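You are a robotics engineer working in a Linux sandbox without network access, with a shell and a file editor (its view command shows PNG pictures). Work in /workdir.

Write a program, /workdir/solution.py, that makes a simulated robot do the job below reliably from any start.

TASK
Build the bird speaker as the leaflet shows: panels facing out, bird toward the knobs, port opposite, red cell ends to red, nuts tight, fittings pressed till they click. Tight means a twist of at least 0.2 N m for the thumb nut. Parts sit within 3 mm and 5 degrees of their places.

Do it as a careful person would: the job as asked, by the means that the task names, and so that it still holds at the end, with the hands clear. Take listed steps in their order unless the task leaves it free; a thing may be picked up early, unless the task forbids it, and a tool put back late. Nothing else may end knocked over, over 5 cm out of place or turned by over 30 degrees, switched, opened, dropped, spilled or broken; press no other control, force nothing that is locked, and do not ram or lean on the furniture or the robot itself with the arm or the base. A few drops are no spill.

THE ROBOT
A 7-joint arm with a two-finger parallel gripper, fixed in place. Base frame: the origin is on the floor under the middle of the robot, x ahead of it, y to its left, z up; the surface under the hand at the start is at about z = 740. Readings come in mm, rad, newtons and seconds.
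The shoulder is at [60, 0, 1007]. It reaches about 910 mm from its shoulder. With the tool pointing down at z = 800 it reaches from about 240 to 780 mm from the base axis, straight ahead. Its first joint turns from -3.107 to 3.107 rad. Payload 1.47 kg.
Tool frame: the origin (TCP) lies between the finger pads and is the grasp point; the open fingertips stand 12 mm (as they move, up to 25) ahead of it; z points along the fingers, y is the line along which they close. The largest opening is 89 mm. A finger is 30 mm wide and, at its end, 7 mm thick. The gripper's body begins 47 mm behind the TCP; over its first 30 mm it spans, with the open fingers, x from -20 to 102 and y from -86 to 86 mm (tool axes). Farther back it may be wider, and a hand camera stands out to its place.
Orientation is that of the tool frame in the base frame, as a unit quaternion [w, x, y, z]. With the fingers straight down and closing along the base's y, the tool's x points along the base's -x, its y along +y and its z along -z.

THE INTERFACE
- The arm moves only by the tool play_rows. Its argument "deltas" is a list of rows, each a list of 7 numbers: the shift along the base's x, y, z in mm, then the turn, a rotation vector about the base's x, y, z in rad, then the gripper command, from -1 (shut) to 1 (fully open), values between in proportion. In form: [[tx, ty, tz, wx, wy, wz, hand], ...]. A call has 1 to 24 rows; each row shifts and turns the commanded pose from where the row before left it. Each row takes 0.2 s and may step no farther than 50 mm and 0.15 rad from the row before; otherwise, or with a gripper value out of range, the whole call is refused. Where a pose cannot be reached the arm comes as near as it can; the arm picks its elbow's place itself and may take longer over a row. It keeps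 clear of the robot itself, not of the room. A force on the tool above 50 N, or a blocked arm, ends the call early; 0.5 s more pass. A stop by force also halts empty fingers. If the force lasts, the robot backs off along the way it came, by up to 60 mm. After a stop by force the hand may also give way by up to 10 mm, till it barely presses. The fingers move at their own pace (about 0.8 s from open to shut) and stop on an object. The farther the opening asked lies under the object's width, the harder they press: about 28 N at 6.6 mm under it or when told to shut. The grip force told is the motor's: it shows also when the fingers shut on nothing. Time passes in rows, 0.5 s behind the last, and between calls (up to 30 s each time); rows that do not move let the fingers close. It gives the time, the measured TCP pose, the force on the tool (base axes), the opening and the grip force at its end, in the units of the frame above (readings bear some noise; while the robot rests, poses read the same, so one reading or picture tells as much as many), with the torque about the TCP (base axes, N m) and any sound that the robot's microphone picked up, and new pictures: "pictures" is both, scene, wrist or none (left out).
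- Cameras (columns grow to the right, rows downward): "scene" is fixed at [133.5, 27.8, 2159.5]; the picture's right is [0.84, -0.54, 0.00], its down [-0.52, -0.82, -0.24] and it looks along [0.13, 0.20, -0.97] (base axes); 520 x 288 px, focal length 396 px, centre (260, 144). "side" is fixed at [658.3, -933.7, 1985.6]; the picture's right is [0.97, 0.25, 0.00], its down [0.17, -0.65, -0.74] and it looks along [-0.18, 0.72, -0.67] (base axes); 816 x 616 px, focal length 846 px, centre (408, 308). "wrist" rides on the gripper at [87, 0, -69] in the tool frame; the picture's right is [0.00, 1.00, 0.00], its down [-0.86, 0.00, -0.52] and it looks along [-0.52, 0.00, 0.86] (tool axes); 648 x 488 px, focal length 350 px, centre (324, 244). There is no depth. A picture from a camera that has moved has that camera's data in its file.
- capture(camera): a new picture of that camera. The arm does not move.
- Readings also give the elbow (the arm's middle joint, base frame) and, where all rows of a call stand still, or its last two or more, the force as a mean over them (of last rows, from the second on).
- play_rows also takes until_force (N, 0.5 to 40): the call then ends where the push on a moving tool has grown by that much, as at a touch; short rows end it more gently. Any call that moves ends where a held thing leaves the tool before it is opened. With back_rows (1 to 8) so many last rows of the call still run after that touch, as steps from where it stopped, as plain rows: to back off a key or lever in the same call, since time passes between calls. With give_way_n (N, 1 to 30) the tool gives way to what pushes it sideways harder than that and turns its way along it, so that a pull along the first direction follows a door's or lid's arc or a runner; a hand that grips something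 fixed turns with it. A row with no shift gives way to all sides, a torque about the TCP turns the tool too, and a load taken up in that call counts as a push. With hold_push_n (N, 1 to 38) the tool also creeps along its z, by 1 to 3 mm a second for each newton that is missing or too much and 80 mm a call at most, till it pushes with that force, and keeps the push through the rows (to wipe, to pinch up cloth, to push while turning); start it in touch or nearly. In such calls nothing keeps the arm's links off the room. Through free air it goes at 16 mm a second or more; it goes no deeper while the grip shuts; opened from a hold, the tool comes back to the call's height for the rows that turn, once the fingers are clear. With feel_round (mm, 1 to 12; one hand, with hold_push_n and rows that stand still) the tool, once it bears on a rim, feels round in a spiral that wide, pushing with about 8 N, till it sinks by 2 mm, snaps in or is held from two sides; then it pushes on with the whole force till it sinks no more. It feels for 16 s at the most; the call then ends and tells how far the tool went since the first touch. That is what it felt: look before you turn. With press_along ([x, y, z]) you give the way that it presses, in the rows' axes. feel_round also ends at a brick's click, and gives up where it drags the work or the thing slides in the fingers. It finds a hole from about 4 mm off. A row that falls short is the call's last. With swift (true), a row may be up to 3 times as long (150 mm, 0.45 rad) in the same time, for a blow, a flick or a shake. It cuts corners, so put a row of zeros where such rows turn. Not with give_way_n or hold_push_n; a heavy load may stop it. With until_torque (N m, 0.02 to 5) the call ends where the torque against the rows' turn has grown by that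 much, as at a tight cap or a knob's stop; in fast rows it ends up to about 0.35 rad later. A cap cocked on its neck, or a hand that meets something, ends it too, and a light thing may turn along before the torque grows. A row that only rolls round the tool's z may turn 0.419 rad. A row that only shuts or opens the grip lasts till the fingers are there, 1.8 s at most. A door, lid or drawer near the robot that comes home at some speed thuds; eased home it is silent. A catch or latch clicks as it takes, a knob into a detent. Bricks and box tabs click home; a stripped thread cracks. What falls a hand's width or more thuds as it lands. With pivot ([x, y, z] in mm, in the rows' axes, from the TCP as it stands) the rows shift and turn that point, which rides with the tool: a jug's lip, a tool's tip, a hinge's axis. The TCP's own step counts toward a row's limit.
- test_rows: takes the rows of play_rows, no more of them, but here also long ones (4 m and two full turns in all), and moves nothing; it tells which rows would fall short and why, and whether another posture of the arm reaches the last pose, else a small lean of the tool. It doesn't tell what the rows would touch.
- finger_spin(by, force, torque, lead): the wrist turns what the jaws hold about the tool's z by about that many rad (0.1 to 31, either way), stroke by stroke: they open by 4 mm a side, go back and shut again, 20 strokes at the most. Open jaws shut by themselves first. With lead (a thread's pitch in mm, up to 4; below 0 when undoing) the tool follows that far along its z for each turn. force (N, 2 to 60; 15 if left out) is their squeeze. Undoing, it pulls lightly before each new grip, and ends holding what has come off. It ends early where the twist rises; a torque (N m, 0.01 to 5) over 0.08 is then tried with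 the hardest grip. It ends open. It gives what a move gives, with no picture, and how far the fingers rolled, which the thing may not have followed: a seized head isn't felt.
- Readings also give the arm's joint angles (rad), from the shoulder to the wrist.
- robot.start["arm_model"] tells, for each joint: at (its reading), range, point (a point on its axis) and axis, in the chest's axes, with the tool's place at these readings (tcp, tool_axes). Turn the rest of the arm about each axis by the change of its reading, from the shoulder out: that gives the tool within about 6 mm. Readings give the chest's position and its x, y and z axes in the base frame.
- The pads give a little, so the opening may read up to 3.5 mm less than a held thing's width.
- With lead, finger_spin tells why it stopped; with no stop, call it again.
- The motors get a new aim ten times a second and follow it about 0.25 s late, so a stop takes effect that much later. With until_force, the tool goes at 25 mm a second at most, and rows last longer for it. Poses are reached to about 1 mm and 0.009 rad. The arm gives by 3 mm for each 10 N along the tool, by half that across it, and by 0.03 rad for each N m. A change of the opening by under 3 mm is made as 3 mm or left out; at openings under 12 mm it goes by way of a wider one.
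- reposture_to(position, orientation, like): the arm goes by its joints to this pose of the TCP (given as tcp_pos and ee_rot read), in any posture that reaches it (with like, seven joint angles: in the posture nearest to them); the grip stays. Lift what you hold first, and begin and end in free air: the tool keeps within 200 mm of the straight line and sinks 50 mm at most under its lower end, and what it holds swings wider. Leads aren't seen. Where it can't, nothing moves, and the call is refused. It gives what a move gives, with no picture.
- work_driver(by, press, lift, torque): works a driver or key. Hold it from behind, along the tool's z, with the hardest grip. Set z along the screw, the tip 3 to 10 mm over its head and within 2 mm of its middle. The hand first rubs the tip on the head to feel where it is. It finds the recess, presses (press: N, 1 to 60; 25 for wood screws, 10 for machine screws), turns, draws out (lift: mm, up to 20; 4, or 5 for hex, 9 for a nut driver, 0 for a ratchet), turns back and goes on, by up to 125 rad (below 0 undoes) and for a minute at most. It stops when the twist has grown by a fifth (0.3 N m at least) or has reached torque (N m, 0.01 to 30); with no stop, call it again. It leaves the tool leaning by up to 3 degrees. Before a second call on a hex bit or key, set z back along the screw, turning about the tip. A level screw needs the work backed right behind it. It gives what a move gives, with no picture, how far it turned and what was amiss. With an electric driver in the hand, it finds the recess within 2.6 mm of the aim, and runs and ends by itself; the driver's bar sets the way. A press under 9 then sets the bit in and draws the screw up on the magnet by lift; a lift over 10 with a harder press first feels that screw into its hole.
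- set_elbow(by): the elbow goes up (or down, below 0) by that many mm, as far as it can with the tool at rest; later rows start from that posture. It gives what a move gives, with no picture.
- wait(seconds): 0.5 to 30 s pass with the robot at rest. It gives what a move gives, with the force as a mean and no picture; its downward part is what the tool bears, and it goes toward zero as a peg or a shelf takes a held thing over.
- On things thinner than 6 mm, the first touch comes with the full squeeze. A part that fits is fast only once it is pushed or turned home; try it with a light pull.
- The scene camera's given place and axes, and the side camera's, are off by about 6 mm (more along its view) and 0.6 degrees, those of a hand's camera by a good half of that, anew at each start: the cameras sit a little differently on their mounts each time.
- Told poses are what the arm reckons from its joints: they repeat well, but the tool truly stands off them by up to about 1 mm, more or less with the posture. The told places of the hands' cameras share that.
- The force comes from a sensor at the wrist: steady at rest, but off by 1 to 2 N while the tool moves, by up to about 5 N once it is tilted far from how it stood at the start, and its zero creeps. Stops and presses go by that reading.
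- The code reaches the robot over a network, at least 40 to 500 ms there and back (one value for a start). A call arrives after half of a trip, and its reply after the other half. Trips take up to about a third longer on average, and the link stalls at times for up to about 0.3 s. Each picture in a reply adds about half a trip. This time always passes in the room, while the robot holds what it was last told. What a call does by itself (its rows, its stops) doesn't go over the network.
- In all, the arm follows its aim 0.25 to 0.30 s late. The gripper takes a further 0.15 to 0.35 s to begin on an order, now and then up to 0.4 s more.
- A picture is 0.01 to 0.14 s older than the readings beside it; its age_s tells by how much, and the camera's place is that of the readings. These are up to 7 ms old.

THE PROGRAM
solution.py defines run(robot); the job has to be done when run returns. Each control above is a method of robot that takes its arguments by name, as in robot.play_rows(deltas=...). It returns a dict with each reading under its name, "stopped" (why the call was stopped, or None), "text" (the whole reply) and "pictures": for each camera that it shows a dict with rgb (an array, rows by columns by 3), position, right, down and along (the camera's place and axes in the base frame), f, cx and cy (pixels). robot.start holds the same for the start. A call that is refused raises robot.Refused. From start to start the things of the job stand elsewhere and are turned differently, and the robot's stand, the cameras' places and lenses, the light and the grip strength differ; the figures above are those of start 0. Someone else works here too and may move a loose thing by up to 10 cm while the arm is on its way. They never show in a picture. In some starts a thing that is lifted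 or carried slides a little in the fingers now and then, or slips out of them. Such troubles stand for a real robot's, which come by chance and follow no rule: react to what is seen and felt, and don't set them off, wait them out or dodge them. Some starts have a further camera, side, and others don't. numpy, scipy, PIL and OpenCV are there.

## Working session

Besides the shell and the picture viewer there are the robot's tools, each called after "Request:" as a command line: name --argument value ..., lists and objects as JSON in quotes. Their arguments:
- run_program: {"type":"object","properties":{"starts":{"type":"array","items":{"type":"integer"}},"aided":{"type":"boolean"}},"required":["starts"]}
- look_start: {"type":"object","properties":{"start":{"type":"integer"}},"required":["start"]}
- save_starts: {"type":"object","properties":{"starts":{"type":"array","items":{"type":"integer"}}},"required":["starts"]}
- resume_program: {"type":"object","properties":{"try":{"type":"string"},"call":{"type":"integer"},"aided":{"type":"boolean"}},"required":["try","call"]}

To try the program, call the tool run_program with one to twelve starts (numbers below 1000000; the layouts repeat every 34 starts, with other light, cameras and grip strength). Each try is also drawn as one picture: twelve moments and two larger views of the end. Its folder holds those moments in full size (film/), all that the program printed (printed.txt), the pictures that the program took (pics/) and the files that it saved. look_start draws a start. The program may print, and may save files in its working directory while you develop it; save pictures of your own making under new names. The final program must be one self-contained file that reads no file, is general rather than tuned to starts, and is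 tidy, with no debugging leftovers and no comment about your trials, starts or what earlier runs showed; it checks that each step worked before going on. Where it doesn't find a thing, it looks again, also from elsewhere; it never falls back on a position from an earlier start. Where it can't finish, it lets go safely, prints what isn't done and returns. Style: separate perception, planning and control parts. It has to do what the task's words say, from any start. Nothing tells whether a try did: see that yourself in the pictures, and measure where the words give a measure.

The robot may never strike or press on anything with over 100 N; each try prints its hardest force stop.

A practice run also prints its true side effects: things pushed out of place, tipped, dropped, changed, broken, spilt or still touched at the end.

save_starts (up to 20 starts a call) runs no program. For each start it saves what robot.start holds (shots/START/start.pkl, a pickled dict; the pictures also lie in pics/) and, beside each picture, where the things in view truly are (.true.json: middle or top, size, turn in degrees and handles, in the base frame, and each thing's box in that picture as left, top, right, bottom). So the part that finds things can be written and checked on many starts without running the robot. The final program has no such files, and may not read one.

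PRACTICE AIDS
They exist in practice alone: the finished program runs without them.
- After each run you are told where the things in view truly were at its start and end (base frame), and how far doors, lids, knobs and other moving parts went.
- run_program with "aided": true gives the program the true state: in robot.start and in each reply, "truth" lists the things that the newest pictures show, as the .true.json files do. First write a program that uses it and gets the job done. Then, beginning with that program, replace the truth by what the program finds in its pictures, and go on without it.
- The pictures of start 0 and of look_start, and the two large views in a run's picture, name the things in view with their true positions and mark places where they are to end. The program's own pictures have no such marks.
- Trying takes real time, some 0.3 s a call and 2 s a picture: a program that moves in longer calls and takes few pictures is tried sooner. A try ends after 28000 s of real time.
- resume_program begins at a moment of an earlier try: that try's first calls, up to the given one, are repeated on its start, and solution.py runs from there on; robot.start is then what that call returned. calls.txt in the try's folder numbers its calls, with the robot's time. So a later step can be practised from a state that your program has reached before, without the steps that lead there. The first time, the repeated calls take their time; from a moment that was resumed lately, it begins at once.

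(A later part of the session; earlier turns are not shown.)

```bash
cd /workdir; cat src/e_scene.py src/f_plan.py
```

```text
# =============================================================================
# Perception: what is known of the bench
# =============================================================================


@dataclass(eq=False)
class Thing:
    kind: Kind
    frame: np.ndarray
    face: str = ""


def top_of(thing):
    return carry(thing.frame, thing.kind.shape.skin)[:, 2].max()


class Scene:
    """The plinth with all that is built on it, the leaflet and the loose parts."""

    def __init__(self):
        self.bench = 740.0
        self.plinth = None
        self.leaflet = None
        self.trays = []
        self.loose = []
        self.slots = []
        self.built = []
        self.assembly = PLINTH.shape

    def build(self, step):
        self.built.append(step)
        self.assembly = Shape().add(self.assembly, np.eye(4)).add(step.kind.shape, step.seat)

    def obstacles(self, without=None):
        things = [thing for thing in (self.leaflet, *self.trays, *self.loose) if thing and thing is not without]
        plinth = [(self.assembly, self.plinth.frame)] if self.plinth and without is not self.plinth else []
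        return plinth + [(thing.kind.shape, thing.frame) for thing in things]

    def rest(self, kind):
        return flat(0, 0, self.bench + kind.stands)

    def all_of(self, *kinds):
        return [thing for thing in self.loose if thing.kind in kinds]

    def missing(self, kind):
        return sum(step.kind is kind for step in leaflet_steps()[len(self.built):]) - len(self.all_of(kind))

    def calibrate(self, views):
        """Finds how the camera sits on its mount, and the bench's height, from views round the plinth."""
        for reach in (7, 3, 2):
            self.plinth.frame = fit_mount(views, PLINTH.shape, self.plinth.frame, reach)
        self.bench = self.plinth.frame[2, 3]
        return min(fit_shape([view], PLINTH.shape, self.plinth.frame, [1e-4] * 6, reach=1).support for view in views)

    def locate(self, views, kinds, near, radius):
        """Looks for all the parts of these kinds that are not known to be elsewhere."""
        for kind in kinds:
            before = [thing for thing in self.all_of(kind) if norm(thing.frame[:2, 3] - near[:2]) < radius]
            self.loose = [thing for thing in self.loose if thing not in before]
            count = self.missing(kind)
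            for certainty, frame in find(views, kind, self.rest(kind), near, radius, count, self.obstacles()) if count > 0 else ():
                note("found", kind.name, certainty, frame[:3, 3])
                if certainty > (0.2 if kind.guises > 1 else 0.28):
                    same = [thing for thing in before if thing.face and distance(thing.frame, frame) < 12]
                    self.loose.append(same[0] if same else Thing(kind, frame))

    def locate_tray(self, views, parts):
        """Looks for the rim round some parts. The first of them lies square in the tray."""
        places = np.array([part.frame[:2, 3] for part in parts])
        guess = flat(*(places.min(axis=0) + places.max(axis=0)) / 2, self.bench, yaw_of(parts[0].frame))
        yaws = np.add.outer((0, np.pi / 2), np.linspace(-0.08, 0.08, 9)).ravel()
        others = [(part.kind.shape, part.frame) for part in parts]
        fit = fit_resting(views, TRAY, edge_guesses(views, TRAY.shape, guess, others, yaws, 36)[0], others, 2, 0.02)
        note("tray", fit.support, twist_of(inverse(parts[0].frame) @ fit.frame))
        if fit.support > 0.35:
            self.trays = [tray for tray in self.trays if distance(tray.frame, fit.frame) > 200] + [Thing(TRAY, fit.frame)]

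    def refit_plinth(self, views, load=()):
        """Follows the plinth, which slides when it is pushed. Tells how well the views confirm it."""
        guess, spread = self.plinth.frame, [3, 3, 0.3, 1e-4, 1e-4, 0.02]
        others = around(guess, [*self.obstacles(without=self.plinth), *load], 300)
        fit = fit_shape(views, self.assembly, guess, spread, others)
        if fit.support < 0.55:
            guess = edge_guesses(views, self.assembly, guess, others, np.linspace(-0.15, 0.15, 15), 16)[0]
            fit = max(fit, fit_shape(views, self.assembly, guess, spread, others), key=lambda fit: fit.support)
        note("plinth", fit.support, twist_of(inverse(self.plinth.frame) @ fit.frame))
        if fit.support > 0.4:
            self.plinth.frame = shifted(fit.frame, (self.bench - fit.frame[2, 3]) * Z)
        return fit.support > 0.4

    def refit(self, thing, views, shift=3.0):
        others = around(thing.frame, self.obstacles(without=thing), 300)
        fit = fit_resting(views, thing.kind, thing.frame, others, 2 * shift, 0.06)
        if thing.kind.guises > 1:
            shares = guise_shares(views, thing.kind, fit.frame, others)
            note("guises", shares)
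            if shares.max() > shares[0] + 0.05:
                guess = fit.frame @ flat(0, 0, 0, spaced(len(shares))[np.argmax(shares)])
                fit = fit_resting(views, thing.kind, guess, others, 1.0, 0.03)
        return fit


def fit_held(view, kind, held, grip):
    """Where a part lies in the hand: it shifts and turns between the pads, but hardly across them."""
    pads = inverse(held) @ pose((0, 0, finger_length(grip.width) - 5))
    fit = fit_shape([view], kind.shape, view.tool @ held, [1.0, 0.6, 0.4, 0.004, 0.012, 0.004], reach=3, pivot=pads)
    return Fit(inverse(view.tool) @ fit.frame, fit.support)


# =============================================================================
# Planning: what the arm can reach, where it can pass and how it takes a part
# =============================================================================

SHOULDER = np.array([60.0, 0.0, 1007.0])
FULL_STRETCH, FULL_ROLL = 641.0, 2.93
HEADROOM = 162.0    # above this height over the bench the way is free
BRUSH = 1.5         # the hand's shape is drawn so much too large


def wrist_of(tool):
    """The wrist's distance from the shoulder, and the last joint's angle."""
    axis = tool[:3, 2]
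    flange = tool[:3, 3] - 247 * axis
    forearm = np.r_[unit(flange[:2] - SHOULDER[:2]), -0.35]
    outward = unit(forearm - axis * (forearm @ axis))
    roll = np.arctan2(-outward @ tool[:3, 1], outward @ tool[:3, 0])
    return norm(flange - 76 * outward - SHOULDER), roll


def strain(tool):
    """How awkward a pose is for the arm; infinite where it is out of reach."""
    stretch, roll = wrist_of(tool)
    if not 180 < stretch < FULL_STRETCH or abs(roll) > FULL_ROLL:
        return np.inf
    return 0.08 * roll ** 2 + 5 * max(0.0, abs(roll) - 2.5) + max(0.0, stretch - 605) / 15


def bearing(frame):
    return np.arctan2(*(frame[1::-1, 3] - SHOULDER[1::-1]))


def heading_and_lean(tool, roll):
    """Splits a tool's turn into one about the vertical, counted as the last joint does, and a lean."""
    normal = np.cross(-Z, tool[:3, 2])
    lean = unit(normal) * np.arctan2(norm(normal), -tool[2, 2])
    straight = bearing(tool) - roll
    return straight + wrap(yaw_of(pose(turn=-lean) @ tool) - straight), lean


def glide(start, goal, roll, stride):
    """Poses along a straight line that turn the way round which the last joint allows."""
    heading, lean = heading_and_lean(start, roll)
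    last_heading, last_lean = heading_and_lean(goal, wrist_of(goal)[1])
    turn = np.hypot(last_heading - heading, norm(last_lean - lean))
    count = int(np.ceil(max(distance(start, goal) / stride, turn / 0.12, 1)))
    return [pose(start[:3, 3] + k * (goal - start)[:3, 3], lean + k * (last_lean - lean))
            @ flat(0, 0, 0, heading + k * (last_heading - heading)) @ DOWNWARD
            for k in np.arange(1, count + 1) / count]


def climb(tool, rise):
    """Poses that go straight up, and in toward the base where the arm's reach ends."""
    poses, inward = [], np.r_[unit(SHOULDER[:2] - tool[:2, 3]), 0]
    count = int(np.ceil(max(rise, 0) / 20))
    for _ in range(count):
        tool = shifted(tool, rise / count * Z)
        while wrist_of(tool)[0] > FULL_STRETCH + 2:
            tool = shifted(tool, inward)
        poses.append(tool)
    return poses


def lowest(tool, load):
    """The height of the lowest point of the hand and of what it holds."""
    points = [carry(tool, hand_shape(round(FULL_OPENING / 2)).skin)]
    points += [carry(tool @ held, shape.skin) for shape, held in load]
    return np.vstack(points)[:, 2].min()


def gap_between(shape, frame, obstacles, limit=12.0):
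    for other, place in obstacles:
        relative = inverse(place) @ frame
        limit = other.least_gap(carry(relative, shape.skin), limit)
        limit = shape.least_gap(carry(inverse(relative), other.skin), limit)
    return limit


def visit_cost(tool, grip, opening, part, obstacles, bench):
    """What it costs to come down to a pose, to open or shut there, and to leave with or without the part."""
    hand, held = hand_shape(round(opening)), inverse(grip.tool)
    if carry(tool, hand_shape(round(grip.width)).skin)[:, 2].min() < bench + 1:
        return np.inf
    obstacles = [(shape, frame) for shape, frame in obstacles if distance(frame, tool) < 480]
    gap = gap_between(hand, tool, obstacles)
    for above in climb(tool, bench + HEADROOM - lowest(tool, [(part, held)])):
        if gap < -BRUSH:
            break
        gap = gap_between(hand, above, obstacles, gap)
        if norm(above[:2, 3] - tool[:2, 3]) > 0.5:
            gap = gap_between(part, above @ held, obstacles, gap) if above[2, 3] > tool[2, 3] + 25 else -np.inf
    return np.inf if gap < -BRUSH else 3 * (1 - gap / 12) ** 2 + 4 * max(0.0, 1 - gap)


def twins(kind, frame):
    """The poses in which a part looks as it does in this one."""
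    return [frame @ flat(0, 0, 0, yaw) for yaw in spaced(kind.symmetry or 24)]


@dataclass
class Transfer:
    grip: Grip
    goal: np.ndarray
    cost: float


def plan_transfer(kind, frame, goals, obstacles, bench, grips):
    """The cheapest grip that takes the part from its pose to one of the goals, or None."""
    strains, visits = {}, {}

    def cached(table, tool, work):
        key = tuple(np.round(tool[:3].ravel() + 1e-4, 2))
        if key not in table:
            table[key] = work()
        return table[key]

    options = []
    for grip in grips:
        taking = grip.cost + strain(frame @ grip.tool)
        for goal in goals if np.isfinite(taking) else ():
            tool = goal @ grip.tool
            options.append(Transfer(grip, goal, taking + cached(strains, tool, lambda: strain(tool))))
    best = Transfer(None, None, np.inf)
    for option in sorted(options, key=lambda option: option.cost):
        grip = option.grip
        for tool, opening in ((frame @ grip.tool, grip.coming), (option.goal @ grip.tool, grip.going)):
            if option.cost < best.cost:
                option.cost += cached(visits, tool, lambda: visit_cost(tool, grip, opening, kind.shape, obstacles, bench))
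        if option.cost < best.cost:
            best = option
    return best if best.grip else None


def straight(grips):
    """The grips that bear a push."""
    return [grip for grip in grips if grip.cost < 1]


def viewpoint(target, eye, present, obstacles, bench, heading=None):
    """A pose that puts the camera at the eye, or as near as the arm can, with the target well in view."""
    inward = np.r_[unit(SHOULDER[:2] - eye[:2]), 0]
    headings = spaced(24) if heading is None else heading + np.array(both_ways(0.2, 0.4))
    for retreat in np.arange(0, 400, 20):
        place, options = eye + retreat * inward, []
        for yaw, pitch in itertools.product(headings, np.arange(-0.3, 0.95, 0.15)):
            tool = flat(0, 0, 0, yaw) @ DOWNWARD @ pose(turn=pitch * Y)
            tool[:3, 3] = place - carry(tool, CAMERA[:3, 3])
            right, down, along = carry(inverse(tool @ CAMERA), target)
            aside = np.hypot(right / along, down / along + 0.12)
            if along > 0 and aside < 0.3:
                cost = strain(tool) + 4 * aside + abs(pitch) + 0.3 * angle_between(tool, present)
                options.append((cost, tool))
        for cost, tool in sorted(options, key=lambda option: option[0]):
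            if (np.isfinite(cost) and lowest(tool, []) > bench + HEADROOM
                    and gap_between(hand_shape(round(FULL_OPENING)), tool, obstacles, 25) >= 25):
                return tool
        eye = eye + 5 * Z
    return None
```

```bash
cd /workdir; cat src/g_arm.py src/h_job.py
```

```text
# =============================================================================
# Control: the arm and the gripper
# =============================================================================


class Setback(Exception):
    """Something did not go as planned; the step can be tried again."""


class Arm:
    """Moves the tool between poses, and keeps its newest readings."""

    def __init__(self, robot):
        self.robot = robot
        self.mount = np.eye(4)
        self.offsets = []
        self.hand = 1.0
        self.clicks = 0
        self.tare = np.zeros(3)
        self._read(robot.start)
        self.aim = self.tool

    def _read(self, reply):
        self.reply = reply
        self.opening = reply["width"]
        self.force = np.array(reply["force"]) - self.tare
        self.roll = reply["joint angles"][6]
        self.clicks += "snap" in reply["text"] or "click" in reply["text"]
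        picture = (reply.get("pictures") or {}).get("wrist")
        if picture:
            self.view = View(picture, self.opening, self.mount)
            self.tool = self.view.tool
            self.offsets.append(self.tool[:3, 3] - reply["tcp_pos"])
        else:
            turn = Rotation.from_quat(np.roll(reply["ee_rot"], -1)).as_rotvec()
            self.tool = pose(reply["tcp_pos"] + np.median(self.offsets, axis=0), turn)

    def play(self, poses, **options):
        """Runs through the poses, one to a row. Tells whether it came to their end."""
        poses = list(poses)
        while poses:
            part, poses = poses[:24], poses[24:]
            rows = [[*(b - a)[:3, 3].tolist(), *turn_of(b @ inverse(a)).tolist(), self.hand]
                    for a, b in zip([self.aim] + part, part)]
            self._read(self.robot.play_rows(deltas=rows, **{
                key: value for key, value in options.items() if key != "pictures" or not poses}))
            self.aim = part[-1]
            if self.reply["stopped"] or distance(self.aim, self.tool) > 2.5 + norm(self.force) * 0.35:
                self.aim = self.tool
            if self.reply["stopped"]:
                return False
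        return True

    def _rows_through(self, waypoints, stride):
        poses, start, roll = [], self.aim, self.roll
        for waypoint in waypoints:
            poses += glide(start, waypoint, roll, stride)
            start, roll = waypoint, wrist_of(waypoint)[1]
        return poses

    def move(self, waypoints, stride=40.0, look=False):
        """Goes through free air."""
        poses = self._rows_through(waypoints, stride)
        poses.append(poses[-1] if poses else self.aim)
        if not self.play(poses, **({"pictures": "wrist"} if look else {})):
            raise Setback("the arm was stopped: " + self.reply["stopped"])
        miss = twist_of(inverse(self.aim) @ self.tool)
        self.aim = self.aim @ pose(0.5 * miss[:3], 0.3 * miss[3:])

    def look(self):
        self.move([], look=True)
        return self.view

    def feel(self, waypoints, force, stride=5.0, **options):
        """Goes slowly till something pushes back with the force. Tells whether the way was free."""
        return self.play(self._rows_through(waypoints, stride), until_force=float(force), **options)

    def settle(self, goal, point=(0, 0, 0), within=0.3):
        """Brings a point that rides with the tool to its goal; the joints take their aims in steps."""
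        for attempt in range(8):
            self.move([goal], stride=20)
            miss = carry(goal, point) - carry(self.tool, point)
            if norm(miss[:2]) < within + 0.06 * attempt and abs(miss[2]) < 1:
                break
        self.tare = self.tare + self.force
        self.force = np.zeros(3)

    def press(self, force):
        """Pushes straight down, harder and harder, till something clicks or the force is reached."""
        start, clicks = self.tool, self.clicks
        outward = np.r_[unit(start[:2, 3] - SHOULDER[:2]), 0]
        for _ in range(20):
            goal = force if self.clicks == clicks else 7.0
            if self.force[2] > goal - 1.5:
                break
            sideways = (0.6 * (start - self.tool)[:3, 3] + 0.1 * self.force) * (1, 1, 0)
            depth = np.clip(0.3 * (goal - self.force[2]), 0.5, 1.8)
            if not self.play([shifted(self.aim, sideways - depth * (Z + 0.3 * outward))] * 2):
                break
            note("  push", twist_of(self.tool) [:3] - twist_of(start)[:3], self.force, self.clicks)

    def relax(self):
        """Takes the load off the tool, so that it does not spring when it lets go."""
        for _ in range(4):
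            if norm(self.force) < 4:
                break
            outward = np.r_[unit(self.tool[:2, 3] - SHOULDER[:2]), 0]
            back = 0.25 * (self.force[2] - 2) * (Z + 0.3 * outward) + 0.12 * self.force * (1, 1, 0)
            self.play([shifted(self.aim, back)] * 2)
            note("  relax", self.force)

    def feel_round(self, radius):
        self.play([self.aim] * 4, hold_push_n=8.0, press_along=[0, 0, -1], feel_round=float(radius))
        self.aim = shifted(self.tool, -self.force * (0.15, 0.15, 0.3))

    def rub(self, radius, turn, point):
        """Slides in a small spiral, out and in again, under a light push."""
        phase = np.arange(1, 25) / 24
        sizes, angles = np.sin(np.pi * phase), 6 * np.pi * phase
        centre = carry(self.aim, point)
        rows = [flat(*(centre + radius * size * np.array([np.cos(angle), np.sin(angle), 0])), turn * size * np.sin(0.7 * angle))
                @ shifted(self.aim, -centre) for size, angle in zip(sizes, angles)]
        self.play(rows, hold_push_n=4.0, press_along=[0, 0, -1])
        self.aim = shifted(self.tool, -self.force * (0.15, 0.15, 0.3))

    def set_hand(self, opening):
        """The fingers go to this opening during the next move."""
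        self.hand = float(np.clip(2 * opening / FULL_OPENING - 1, -1, 1))

    def open_to(self, opening):
        self.set_hand(opening)
        self.play([self.aim] * 2)

    def straighten_elbow(self):
        """Takes the posture with the elbow upright, from which the wrist turns equally far both ways."""
        turn = np.roll(Rotation.from_matrix(self.tool[:3, :3]).as_quat(), 1)
        like = [float(bearing(self.tool)), -0.3, 0, 2.1, 0, 1.35, float(wrist_of(self.tool)[1])]
        try:
            self._read(self.robot.reposture_to(position=list(self.reply["tcp_pos"]), orientation=turn.tolist(), like=like))
        except self.robot.Refused:
            return
        self.aim = self.tool

    def spin(self, angle, **options):
        self._read(self.robot.finger_spin(by=float(angle), **options))
        self.aim = self.tool
        self.set_hand(self.opening)


# =============================================================================
# Control: the job
# =============================================================================


class Builder:
    def __init__(self, robot):
        self.arm = Arm(robot)
        self.scene = Scene()
        self.part = self.grip = self.held = None

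    @property
    def load(self):
        return [(self.part.kind.shape, self.held)] if self.part else []

    def travel(self, goal, look=False):
        """Goes up into free air, across, and down to the goal."""
        arm, ceiling = self.arm, self.scene.bench + HEADROOM
        if norm((goal - arm.aim)[:2, 3]) < 10 and angle_between(goal, arm.aim) < 0.1:
            return arm.move([goal], look=look)
        up = climb(arm.aim, ceiling - lowest(arm.aim, self.load))
        down = climb(goal, ceiling - lowest(goal, self.load))
        arm.move([*up, *down[::-1], goal], look=look)

    def look_at(self, target, eye, heading=None):
        tool = viewpoint(target, eye, self.arm.tool, self.scene.obstacles(), self.scene.bench, heading)
        self.travel(tool, look=True)
        return self.arm.view

    def overlook(self, direction, radius, height):
        spoke = np.array([np.cos(direction), np.sin(direction), 0])
        foot = SHOULDER * (1, 1, 0) + self.scene.bench * Z
        return self.look_at(foot + radius * spoke, foot + (radius - 70) * spoke + height * Z, heading=direction)

    def look_round(self, target, height=300):
        toward = np.arctan2(*(SHOULDER - target)[1::-1])
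        eyes = [target + (130 * np.cos(toward + turn), 130 * np.sin(toward + turn), height) for turn in (-1.9, 0, 1.9)]
        return [self.look_at(target, eye) for eye in eyes]

    def survey(self):
        arm, scene = self.arm, self.scene
        arm.move(climb(arm.aim, 1090 - arm.aim[2, 3]))
        arm.move([flat(340, 290, 1100, 0.8) @ DOWNWARD])
        arm.straighten_elbow()
        views = [self.overlook(0.85, 570, 520)]
        scene.plinth = Thing(PLINTH, find(views, PLINTH, scene.rest(PLINTH), (400, 400), 400)[0][1])
        centre, middle = scene.plinth.frame[:3, 3], bearing(scene.plinth.frame)
        radius = norm(centre[:2] - SHOULDER[:2])
        views += [self.overlook(middle + side * 0.4, radius + 70, 400) for side in (-1, 1)]
        close = []
        for turn, height, pitch in ((2.2, 200, 0), (0.8, 270, 0.35), (-0.8, 210, -0.2), (-2.2, 270, 0.2)):
            tool = flat(*centre[:2], scene.bench + height, middle + turn) @ DOWNWARD
            self.travel(tool @ pose((0, 0, height - 40), pitch * Y) @ pose((0, 0, 40 - height)), look=True)
            close.append(arm.view)
        note("calibration", scene.calibrate(close + views[:1]), twist_of(arm.mount), scene.bench)
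        scene.leaflet = Thing(LEAFLET, find(views, LEAFLET, scene.rest(LEAFLET), centre, 400)[0][1])
        for kinds, height in ((FITTINGS, 20), (CASE, 60)):
            scene.locate(views, [kind for kind in kinds if kind is not CARD], centre, 520)
            places = np.array([thing.frame[:2, 3] for thing in scene.all_of(*kinds)])
            target = np.r_[np.mean(np.percentile(places, (15, 85), axis=0), axis=0), scene.bench + height]
            scene.loose = [thing for thing in scene.loose if thing.kind not in kinds]
            scene.locate(self.look_round(target), kinds, target, 280)
        show("survey", views, scene.obstacles(), False)

    def name_panels(self):
        scene = self.scene
        for panel in scene.all_of(PANEL):
            if panel.frame[:2, 1] @ (panel.frame[:2, 3] - SHOULDER[:2]) < 0:
                panel.frame = panel.frame @ flat(0, 0, 0, np.pi)
            self.look_at(carry(panel.frame, (0, 0, 55)), carry(panel.frame, (0, -170, 260)))
            note("panel view", panel.frame[:3].ravel().round(3).tolist())
        panels = sorted(scene.all_of(PANEL), key=lambda panel: panel.frame[:2, 3] @ panel.frame[:2, 1])
        for panel, face in zip(sorted(panels[:2], key=lambda panel: bearing(panel.frame)) + panels[2:], ("port", "bird", "rosette", "rosette")):
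            panel.face = face

    def spot(self, part, plan):
        """Looks at a part from just above it. Tells whether the plan still holds."""
        arm, scene, grip = self.arm, self.scene, plan.grip
        tool = part.frame @ grip.tool
        arm.set_hand(grip.coming)
        self.travel(climb(tool, top_of(part) + 25 - lowest(tool, []))[-1], look=True)
        fit = scene.refit(part, [arm.view])
        note("spot", fit.support, twist_of(inverse(part.frame) @ fit.frame), "cost", plan.cost, grip.cost)
        show("spot", [arm.view], [(part.kind.shape, fit.frame)])
        if fit.support < 0.45:
            raise Setback(f"the {part.kind.name} is not where it was seen")
        same = distance(fit.frame, part.frame) < 6 and angle_between(fit.frame, part.frame) < 0.15
        part.frame = fit.frame
        return same

    def take(self, part, grip):
        arm, scene = self.arm, self.scene
        tool = part.frame @ grip.tool
        arm.settle(shifted(tool, (top_of(part) + 3 - lowest(tool, [])) * Z), within=0.8)
        if arm.feel([tool], 6, stride=3):
            arm.settle(tool, within=0.7)
        elif arm.tool[2, 3] > tool[2, 3] + 2.5:
            raise Setback(f"something is in the way of the {part.kind.name}")
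        arm.open_to(0)
        note("grip", arm.opening, arm.reply["grip_force"], arm.force, twist_of(inverse(tool) @ arm.tool))
        if abs(arm.opening - grip.width) > 1.5:
            raise Setback(f"the fingers missed the {part.kind.name}")
        scene.loose.remove(part)
        error = twist_of(inverse(tool) @ arm.tool)
        self.part, self.grip = part, grip
        self.held = pose((-error[0], 0, -error[2]), (0, -error[4], 0)) @ inverse(grip.tool)
        free = arm.feel([shifted(tool, 15 * Z)], 25)
        note("lift", free, arm.opening, arm.force)

    def fetch(self, part, goals, grips):
        """Takes a part so that it can be brought to one of the goals; gives that goal."""
        scene = self.scene
        for _ in range(3):
            plan = plan_transfer(part.kind, part.frame, goals, scene.obstacles(without=part), scene.bench, grips)
            if plan is None:
                return None
            if self.spot(part, plan):
                self.take(part, plan.grip)
                return plan.goal
        raise Setback(f"the {part.kind.name} looks different each time")

    def sight(self):
        arm, scene = self.arm, self.scene
        fit = fit_held(arm.view, self.part.kind, self.held, self.grip)
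        load = [(self.part.kind.shape, arm.tool @ fit.frame)]
        note("held", fit.support, twist_of(fit.frame @ self.grip.tool))
        found = scene.refit_plinth([arm.view], load)
        show("sight", [arm.view], [*load, (scene.assembly, scene.plinth.frame)], False)
        if fit.support < 0.35 or not found:
            raise Setback("the part or the plinth is not where it should be")
        self.held = fit.frame

    def over(self, seat, height):
        """The tool's pose with the part at that height above its seat."""
        return shifted(self.scene.plinth.frame @ seat, height * Z) @ inverse(self.held)

    def height_over(self, seat):
        return (self.arm.tool @ self.held)[2, 3] - (self.scene.plinth.frame @ seat)[2, 3]

    def aim_at(self, step, seat):
        arm = self.arm
        self.travel(climb(self.over(seat, 0), self.scene.bench + HEADROOM - lowest(self.over(seat, 0), self.load))[-1], look=True)
        self.sight()
        self.travel(self.over(seat, step.mouth + 4), look=True)
        self.sight()
        arm.settle(self.over(seat, step.mouth + 1.5), self.held[:3, 3])

    def state(self, name, seat):
        arm = self.arm
        note(name, twist_of(inverse(self.scene.plinth.frame @ seat) @ arm.tool @ self.held), arm.force, arm.reply["moment"], "clicks", arm.clicks,
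             arm.reply["stopped"], [line for line in arm.reply["text"].split("\n") if not re.match(r"(t|tcp_pos|ee_rot|force|moment|width|grip_force|joint|elbow|chest)", line)])

    def sink(self, seat):
        """Goes down till the part bears on something; slowly at first and at last."""
        arm, height = self.arm, self.height_over(seat)
        levels = [level for level in np.arange(height - 1.5, -3.1, -1.5) if level > height - 5 or level < 12 or (height - level) % 4.5 < 0.1]
        arm.play([shifted(arm.aim, (level - height) * Z) for level in levels], until_force=5.0)
        self.state("down", seat)
        return self.height_over(seat)

    def insert(self, step, seat):
        arm = self.arm
        self.state("aimed", seat)
        for attempt in range(6):
            height = self.sink(seat)
            if height < max(step.catch, 1.5) or step.kind is NUT:
                break
            if height > step.mouth - 3 and attempt == 1:
                arm.feel_round(2.5)
            else:
                arm.rub(1.0 + 0.3 * attempt, 0.015 + 0.005 * attempt, self.held[:3, 3])
            self.state("round", seat)
            arm.relax()
        else:
            raise Setback(f"the {step.name} does not go in")
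        arm.press(36 if step.catch else 5 if step.kind is NUT else 8)
        self.state("press", seat)
        arm.relax()
        if step.kind is NUT:
            for _ in range(5):
                arm.spin(31, force=15, torque=0.3, lead=1.0)
                self.state("spin", seat)
                if self.height_over(seat) < 1:
                    break

    def let_go(self):
        arm, part = self.arm, self.part
        arm.open_to(self.grip.going)
        self.part = None
        arm.move(climb(arm.aim, 45), stride=15, look=True)
        return part

    def check(self, step, seat):
        scene, arm = self.scene, self.arm
        scene.refit_plinth([arm.view], [(step.kind.shape, scene.plinth.frame @ seat)])
        place = scene.plinth.frame @ seat
        fit = fit_shape([arm.view], step.kind.shape, place, [0.3, 0.3, 3, 0.01, 0.01, 0.02], scene.obstacles())
        note("seated", fit.support, twist_of(inverse(place) @ fit.frame))
        show("seated", [arm.view], [(step.kind.shape, fit.frame), (scene.assembly, scene.plinth.frame)], False)

    def do(self, step):
        scene = self.scene
        if step.face and not all(panel.face for panel in scene.all_of(PANEL)):
            self.name_panels()
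        part = min((thing for thing in scene.all_of(step.kind) if thing.face == step.face),
                   key=lambda thing: norm(thing.frame[:2, 3] - SHOULDER[:2]))
        goal = self.fetch(part, twins(step.kind, scene.plinth.frame @ step.seat), step.kind.grips)
        if goal is None:
            raise Setback(f"no grip takes the {step.name} to its place")
        seat = inverse(scene.plinth.frame) @ goal
        self.aim_at(step, seat)
        self.insert(step, seat)
        self.let_go()
        self.check(step, seat)
        scene.build(step)

    def run(self):
        if not self.scene.plinth:
            self.survey()
        for step in leaflet_steps()[len(self.scene.built):]:
            checkpoint(self, step)
            self.do(step)


def run(robot):
    Builder(robot).run()
```

```bash
cd /workdir; cat dev/wrap.py dev/build.py dev/lg.sh dev/ov.py dev/core.py dev/t2.py dev/plan_all.py dev/t8.py
```

```text
# ---- development harness ----
import pickle, base64, traceback
np.set_printoptions(suppress=True, linewidth=250, precision=2)
_log = open("log.txt", "w"); _n = [0]; _k = [0]
_KINDS = {k.name: k for k in (PLINTH, LEAFLET, CELL, CARD, POST, PANEL, BOARD, NUT, SPEAKER, GRILLE, KNOB)}
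def _fmt(a):
    if isinstance(a, (float, np.floating)): return "%.2f" % a
    if isinstance(a, np.ndarray) and a.shape == (6,): return "[%.1f %.1f %.1f | %.0f %.0f %.0f]" % (*a[:3], *(1000 * a[3:]))
    return str(a).replace("\n", " ")
def note(*a): print(_n[0], *map(_fmt, a), file=_log, flush=True)
def show(name, views, items, crop=True):
    for view in views:
        s = 2
        im = cv2.resize(view.rgb, None, fx=s, fy=s, interpolation=cv2.INTER_CUBIC)
        for shape, frame in items:
            P, T = visible_edges(view, shape, frame, [o for o in items if o[1] is not frame])
            for u, v in (view.project(carry(frame, P)) + .5) * s - .5: im[int(round(v)):int(round(v)) + 2, int(round(u)):int(round(u)) + 2] = (0, 255, 0)
        _k[0] += 1
        cv2.imwrite("o_%04d_%03d_%s.jpg" % (view.call, _k[0], name), im[..., ::-1], [1, 85])
_vi = View.__init__
def _vinit(self, picture, opening, mount): _vi(self, picture, opening, mount); self.rgb = picture["rgb"]; self.call = _n[0]
View.__init__ = _vinit
class _P(pickle.Pickler):
    def persistent_id(self, o): return o.name if isinstance(o, Kind) else None
    def reducer_override(self, o):
        if type(o).__name__ in ("Thing", "Step", "Grip"): return (list, ([type(o).__name__, dict(o.__dict__)],))
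        return NotImplemented
def _state(b):
    th = lambda t: t and dict(t.__dict__, kind=t.kind.name)
    s = b.scene
    return dict(call=_n[0], mount=b.arm.mount, offsets=b.arm.offsets, hand=b.arm.hand, aim=b.arm.aim, bench=s.bench, plinth=th(s.plinth), leaflet=th(s.leaflet),
                loose=[th(t) for t in s.loose], built=len(s.built), extra={k: v for k, v in s.__dict__.items() if k in ("slots", "spots")})
_states = []
def checkpoint(b, step):
    _states.append(_state(b)); pickle.dump(_states, open("states.pkl", "wb"))
    note("=====", len(b.scene.built), step.name, "t", b.arm.reply["t"])
    if len(b.scene.built) >= STOP: raise SystemExit
def _restore(b, st):
    th = lambda d: d and Thing(**dict(d, kind=_KINDS[d["kind"]]))
    s = b.scene; _n[0] = st["call"]
    b.arm.mount[:] = st["mount"]; b.arm.offsets = list(st["offsets"]); b.arm.hand = st["hand"]; b.arm.aim = st["aim"]
    s.bench = st["bench"]; s.plinth = th(st["plinth"]); s.leaflet = th(st["leaflet"]); s.loose = [th(d) for d in st["loose"]]; s.__dict__.update(st["extra"])
    for step in leaflet_steps()[:st["built"]]: s.build(step)
class _Robot:
    def __init__(self, robot): self._r = robot; self.start = robot.start; self.Refused = robot.Refused; self.calls = open("replies.txt", "w"); self.pics = {}
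    def __getattr__(self, name):
        def call(**k):
            _n[0] += 1
            o = getattr(self._r, name)(**k)
            p = (o.get("pictures") or {}).get("wrist")
            if p: self.pics[_n[0]] = o["width"]; pickle.dump(self.pics, open("widths.pkl", "wb"))
            rows = k.pop("deltas", None)
            print(_n[0], name, k, "" if rows is None else "%d rows %s hand %.2f" % (len(rows), np.sum(rows, 0)[:6], rows[-1][6]), "->", o["text"].replace("\n", " | ")[:900],
                  *([[(t["name"][:9], *t["centre"], t["yaw"], t["tilt"]) for t in o["truth"]]] if o.get("truth") else []), file=self.calls, flush=True)
            return o
        return call
def run(robot):
    if STATE and not robot.start.get("pictures"): robot.start["pictures"] = robot.capture(camera="wrist")["pictures"]
    b = Builder(_Robot(robot))
    if STATE: _restore(b, pickle.loads(base64.b64decode(STATE)))
    try: b.run()
    except SystemExit: pass
    except Exception: note(traceback.format_exc()); print(traceback.format_exc()[-160:])
    print("built", len(b.scene.built))
import sys,glob,pickle,base64,argparse
a=argparse.ArgumentParser(); a.add_argument('--run'); a.add_argument('--step',type=int); a.add_argument('--stop',type=int,default=99); a.add_argument('--extra'); a=a.parse_args()
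s=''.join(open(f).read() for f in sorted(glob.glob('/workdir/src/[a-y]_*.py')))+open('/workdir/dev/wrap.py').read()
st=''
if a.run:
    S=[x for x in pickle.load(open(glob.glob(f'/workdir/runs/{a.run}*/states.pkl')[0],'rb')) if x['built']==a.step][0]
    st=base64.b64encode(pickle.dumps(S)).decode(); print('resume at call',S['call'])
s+=f'\nSTATE={st!r}\nSTOP={a.stop}\n'
if a.extra: s+=open(a.extra).read()
open('/workdir/solution.py','w').write(s); compile(s,'s','exec')
#!/bin/bash
# lg.sh RUN FROM TO : compact log
awk -v a=${2:-0} -v b=${3:-99999} '$1>=a && $1<=b' /workdir/runs/$1*/log.txt | grep -v "^[0-9]* found" | sed -e "s/stopped in row [0-9]*: the force on the tool changed by as much as was asked.*/TOUCH/; s/ None \[\]//; s/'mean force: [^']*',* *//; s/  */ /g; s/clicks /c/; s/, / /g" | cut -c1-${W:-210}
import sys,glob,cv2,numpy as np,argparse
a=argparse.ArgumentParser(); a.add_argument('run'); a.add_argument('n',nargs='+',type=int); a.add_argument('-s',type=float,default=.75); a.add_argument('--crop',type=int,nargs=4); a.add_argument('-r',action='store_true'); a.add_argument('-g',type=float,default=1); a=a.parse_args()
import os; os.system('rm -f /workdir/v/m.png'); d=sorted(glob.glob(f'/workdir/runs/{a.run}*'))[0]; ims=[]
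import pickle; w=pickle.load(open(d+'/widths.pkl','rb')); fs=sorted(glob.glob(d+'/pics/*_wrist.png'),key=lambda f:int(f.split('/')[-1].split('_')[0])); F=dict(zip(w,fs[len(fs)-len(w):]))
for n in a.n:
    if a.r: im=cv2.resize(cv2.imread(F[n]),None,fx=2,fy=2,interpolation=cv2.INTER_CUBIC)
    else: im=cv2.imread(sorted(glob.glob(f'{d}/o_{n:04d}_*'))[-1])
    if a.crop: x0,y0,x1,y1=[2*c for c in a.crop]; im=im[y0:y1,x0:x1]
    im=cv2.resize(im,None,fx=a.s,fy=a.s,interpolation=cv2.INTER_AREA if a.s<1 else cv2.INTER_CUBIC); im=(255*(im/255.)**(1/a.g)).astype(np.uint8); cv2.putText(im,str(n),(3,14),0,.5,(255,255,0)); ims.append(im)
c=max(1,min(len(ims),1960//ims[0].shape[1])); ims+=[ims[0]*0]*(-len(ims)%c)
cv2.imwrite('/workdir/v/m.png',np.vstack([np.hstack(ims[i:i+c]) for i in range(0,len(ims),c)]))
import sys,pickle,glob,time
for f in sorted(glob.glob('/workdir/src/[a-y]_*.py')): exec(compile(open(f).read(),f,'exec'))
import os; os.system('rm -f /workdir/v/m.png')
np.set_printoptions(suppress=True,linewidth=200,precision=3)
def load(run): return pickle.load(open(f'/workdir/runs/{run}/log.pkl','rb'))
def truth(L):
    T={}
    for e in L:
        for t in e['truth'] or []: T[(t['name'],tuple(t['centre']))]=t
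    return list(T.values())
def mkview(pic,w,mount):
    v=View(pic,w,mount); v.rgb=pic['rgb']; return v
def views(L,name,mount): return [mkview(e['pic'],e['w'],mount) for e in L if e['name']==name]
def overlay(view,items,s=3,others=(),crop=True,pad=25):
    im=cv2.resize(view.rgb,None,fx=s,fy=s,interpolation=cv2.INTER_CUBIC); A=[]
    for shape,frame in items:
        P,T=visible_edges(view,shape,frame,[o for o in list(items)+list(others) if o[1] is not frame])
        if not len(P): continue
        uv=(view.project(carry(frame,P))+.5)*s-.5; A.append(uv); k=2 if s>1.4 else 1
        for u,v in uv: im[int(round(v)):int(round(v))+k,int(round(u)):int(round(u))+k]=(0,255,0)
    if crop and A:
        A=np.vstack(A); lo=np.maximum(A.min(0)-pad,0).astype(int); hi=(A.max(0)+pad).astype(int); im=im[lo[1]:hi[1],lo[0]:hi[0]]
    return im
def save(ims,fn='/workdir/v/m.png',W=1950):
    x=y=h=0; pos=[]
    for i in ims:
        if x+i.shape[1]>W and x: x=0;y+=h;h=0
        pos.append((x,y)); x+=i.shape[1]+2; h=max(h,i.shape[0]+2)
    C=np.zeros((y+h,max(p[0]+i.shape[1] for p,i in zip(pos,ims)),3),np.uint8)
    for (x,y),i in zip(pos,ims): C[y:y+i.shape[0],x:x+i.shape[1]]=i
    cv2.imwrite(fn,C[...,::-1])
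import json
class Run:
    def __init__(s,name):
        s.d=sorted(glob.glob(f'/workdir/runs/{name}*'))[0]; s.w=pickle.load(open(s.d+'/widths.pkl','rb'))
        fs=sorted(glob.glob(s.d+'/pics/*_wrist.png'),key=lambda f:int(f.split('/')[-1].split('_')[0]))
        s.f=dict(zip(s.w,fs[len(fs)-len(s.w):]))
        try: s.states=pickle.load(open(s.d+'/states.pkl','rb')); s.mount=s.states[0]['mount'].copy()
        except Exception: s.states=[]; s.mount=np.eye(4)
        s.truth=[]
        for l in open(s.d+'/replies.txt'):
            if "[('" in l: s.truth.append((int(l.split()[0]),eval(l[l.index("[('"):])))
    def view(s,n):
        p=json.load(open(s.f[n][:-3]+'json')); p['rgb']=cv2.imread(s.f[n])[...,::-1].copy(); v=mkview(p,s.w[n],s.mount); v.call=n; return v
def gam(im,g=.6): return (255*(im/255.)**g).astype(np.uint8)
def zoom(im,s): return cv2.resize(im,None,fx=s,fy=s,interpolation=cv2.INTER_CUBIC)
exec(open('/workdir/dev/core.py').read())
def truth_of(start):
    T={}
    for f in glob.glob(f'/workdir/shots/{start%34}/pics/*.true.json'):
        for t in json.load(open(f))['things']: T[(t['name'],tuple(t['centre']))]=t
    return list(T.values())
NAMES={'cell':'battery','amplifier card':'ampl','post':'corner','panel':'panel','top board':'top b','loudspeaker':'small l','grille':'brass g','knob':'wooden k'}
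def report(kind,frames,T):
    out=[]
    C=[t for t in T if kind.name in NAMES and NAMES[kind.name] in t['name']]
    for sc,fit in frames:
        c=carry(fit.frame,(kind.shape.bounds[0]+kind.shape.bounds[1])/2)
        if C:
            t=min(C,key=lambda t:norm(t['centre'][:2]-c[:2]))
            out.append('%.2f/%.2f d%.0f y%.0f'%(sc,fit.support,norm(t['centre'][:2]-c[:2]),np.degrees(wrap(yaw_of(fit.frame)-np.radians(t['yaw']))) if kind.symmetry else 0))
        else: out.append('%.2f/%.2f'%(sc,fit.support))
    return kind.name[:6]+': '+', '.join(out)
exec(open('/workdir/dev/t2.py').read())
LEAF={19:(547,454,-49),2:(539,631,-41),3:(368,575,-43),0:(443,562,-40),5:(416,657,-44),12:(474,480,-44),7:(645,594,-45),9:(438,512,-37)}
def scene_of(s):
    T=truth_of(s); S=Scene(); g=lambda n:[t for t in T if n in t['name']]
    P=g('plinth')[0]; S.plinth=Thing(PLINTH,flat(*P['centre'][:2],740,np.radians(P['yaw']))@flat(0,23.5,0))
    B=g('top b')[0]; B=flat(*B['centre'][:2],740,np.radians(B['yaw']))
    for k,xy in ((BOARD,[(0,0)]),(CELL,[(40,-98),(40,-132)]),(SPEAKER,[(115,37)]),(GRILLE,[(117,-37)]),(NUT,[(73,-167),(28,-167),(-17,-167),(-62,-167)]),(KNOB,[(124,-157),(124,-105)]),(CARD,[(-43,-107)])):
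        S.loose+=[Thing(k,B@flat(*p,k.stands)) for p in xy]
    for t in g('corner'): S.loose.append(Thing(POST,flat(*t['centre'][:2],746,np.radians(t['yaw']))))
    for t in g('panel'): S.loose.append(Thing(PANEL,flat(*t['centre'][:2],746,np.radians(t['yaw']))@flat(0,2,0),t['name'].split()[0]))
    if s in LEAF: S.leaflet=Thing(LEAFLET,flat(*LEAF[s][:2],740,np.radians(LEAF[s][2])))
    else: S.leaflet=Thing(LEAFLET,flat(*S.plinth.frame[:2,3],740,-np.pi/4)@flat(0,150,0))
    return S
if __name__=='__main__':
  for s in range(20)[int(sys.argv[1])::2]:
    S=scene_of(s); L=[]; t0=time.time()
    for step in leaflet_steps():
        goals=twins(step.kind,S.plinth.frame@step.seat); best=None
        for part in [t for t in S.all_of(step.kind) if t.face==step.face]:
            p=plan_transfer(part.kind,part.frame,goals,S.obstacles(without=part),740,straight(part.kind.grips) if part.kind is PANEL else part.kind.grips)
            if p and (best is None or p.cost<best[0].cost): best=(p,part)
        tag=''
        if best is None and step.kind is PANEL:
            part=min([t for t in S.all_of(step.kind) if t.face==step.face],key=lambda t:norm(t.frame[:2,3]-SHOULDER[:2]))
            slots=[f@flat(0,0,0,y) for f in S.slots for y in spaced(2) if plan_transfer(PANEL,f@flat(0,0,0,y),goals,S.obstacles(without=part),740,straight(PANEL.grips))]
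            p=plan_transfer(PANEL,part.frame,slots,S.obstacles(without=part),740,PANEL.grips)
            if p: best=(p,part); tag='R'
        if best is None: L.append(step.name[:3]+'!!!'); part=[t for t in S.all_of(step.kind) if t.face==step.face][0]
        else:
            p,part=best; L.append(tag+'%.0f'%p.cost+('t%.1f'%(p.grip.cost/3) if p.grip.cost else ''))
        if step.kind is PANEL: S.slots.append(part.frame)
        S.loose.remove(part); S.build(step)
    print(s,'c',*L[:2],'k',L[2],'P',*L[3:7],'pan',*L[7:11],'b',L[11],'n',*L[12:16],'s',L[16],'g',L[17],'kn',*L[18:],'%.0fs'%(time.time()-t0),flush=True)
exec(open('/workdir/dev/t2.py').read())
def face_of(view,frame):
    x,z=np.meshgrid(np.arange(-44,44.1,0.5),np.arange(91,2.9,-0.5))
    return view.sample(view.smooth,view.project(carry(frame,np.dstack([x,np.full(x.shape,-5.5),z]))))
def feats(im):
    L=np.log(im.mean(2)+8); x,z=np.meshgrid(np.arange(-44,44.1,0.5),np.arange(-44,44.1,0.5)); r=np.hypot(x,z); a=np.arctan2(z,x)
    D=cv2.GaussianBlur(L,(0,0),1.5)-cv2.GaussianBlur(L,(0,0),8)
    dark=np.median(L[(r>25)&(r<36)])-np.percentile(L[r<20],30)
    ring=(r>12)&(r<32); en=D[ring].std()
    harm=[np.sqrt(np.mean([abs(np.mean(D[m]*np.exp(1j*k*a[m])))**2 for m in [(r>q)&(r<q+4) for q in range(12,32,4)]])) for k in range(1,17)]
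    return dark,en,np.array(harm)/en,D
ims=[]
R=Run('013'); 
for l in open(R.d+'/log.txt'):
    if 'panel view' in l:
        v=R.view(int(l.split()[0])); F=np.eye(4); F[:3]=np.reshape(eval(l[l.index('['):]),(3,4)); im=face_of(v,F); d,e,h,D=feats(im); print('%.2f %.3f'%(d,e),h.round(2)); ims.append(gam(im))
for d in sorted(glob.glob('/workdir/runs/008*'))[::2]:
    R=Run(d.split('/')[-1]); st=R.states[0]; v=R.view(list(R.w)[-2]); print(d[-7:])
    for t in truth_of(int(d.split('start')[1])):
        if 'panel' in t['name']:
            F=fit_resting([v],PANEL,flat(*t['centre'][:2],st['bench']+6,np.radians(t['yaw']))@flat(0,2,0),[],4,.03).frame
            im=face_of(v,F); dk,e,h,D=feats(im); print(t['name'][:4],'%.2f %.3f'%(dk,e),h[7].round(2),np.delete(h,[7,15]).max().round(2),end=' | '); ims.append(gam(im))
    print()
save([cv2.resize(i,None,fx=.75,fy=.75) for i in ims],W=1620)
```

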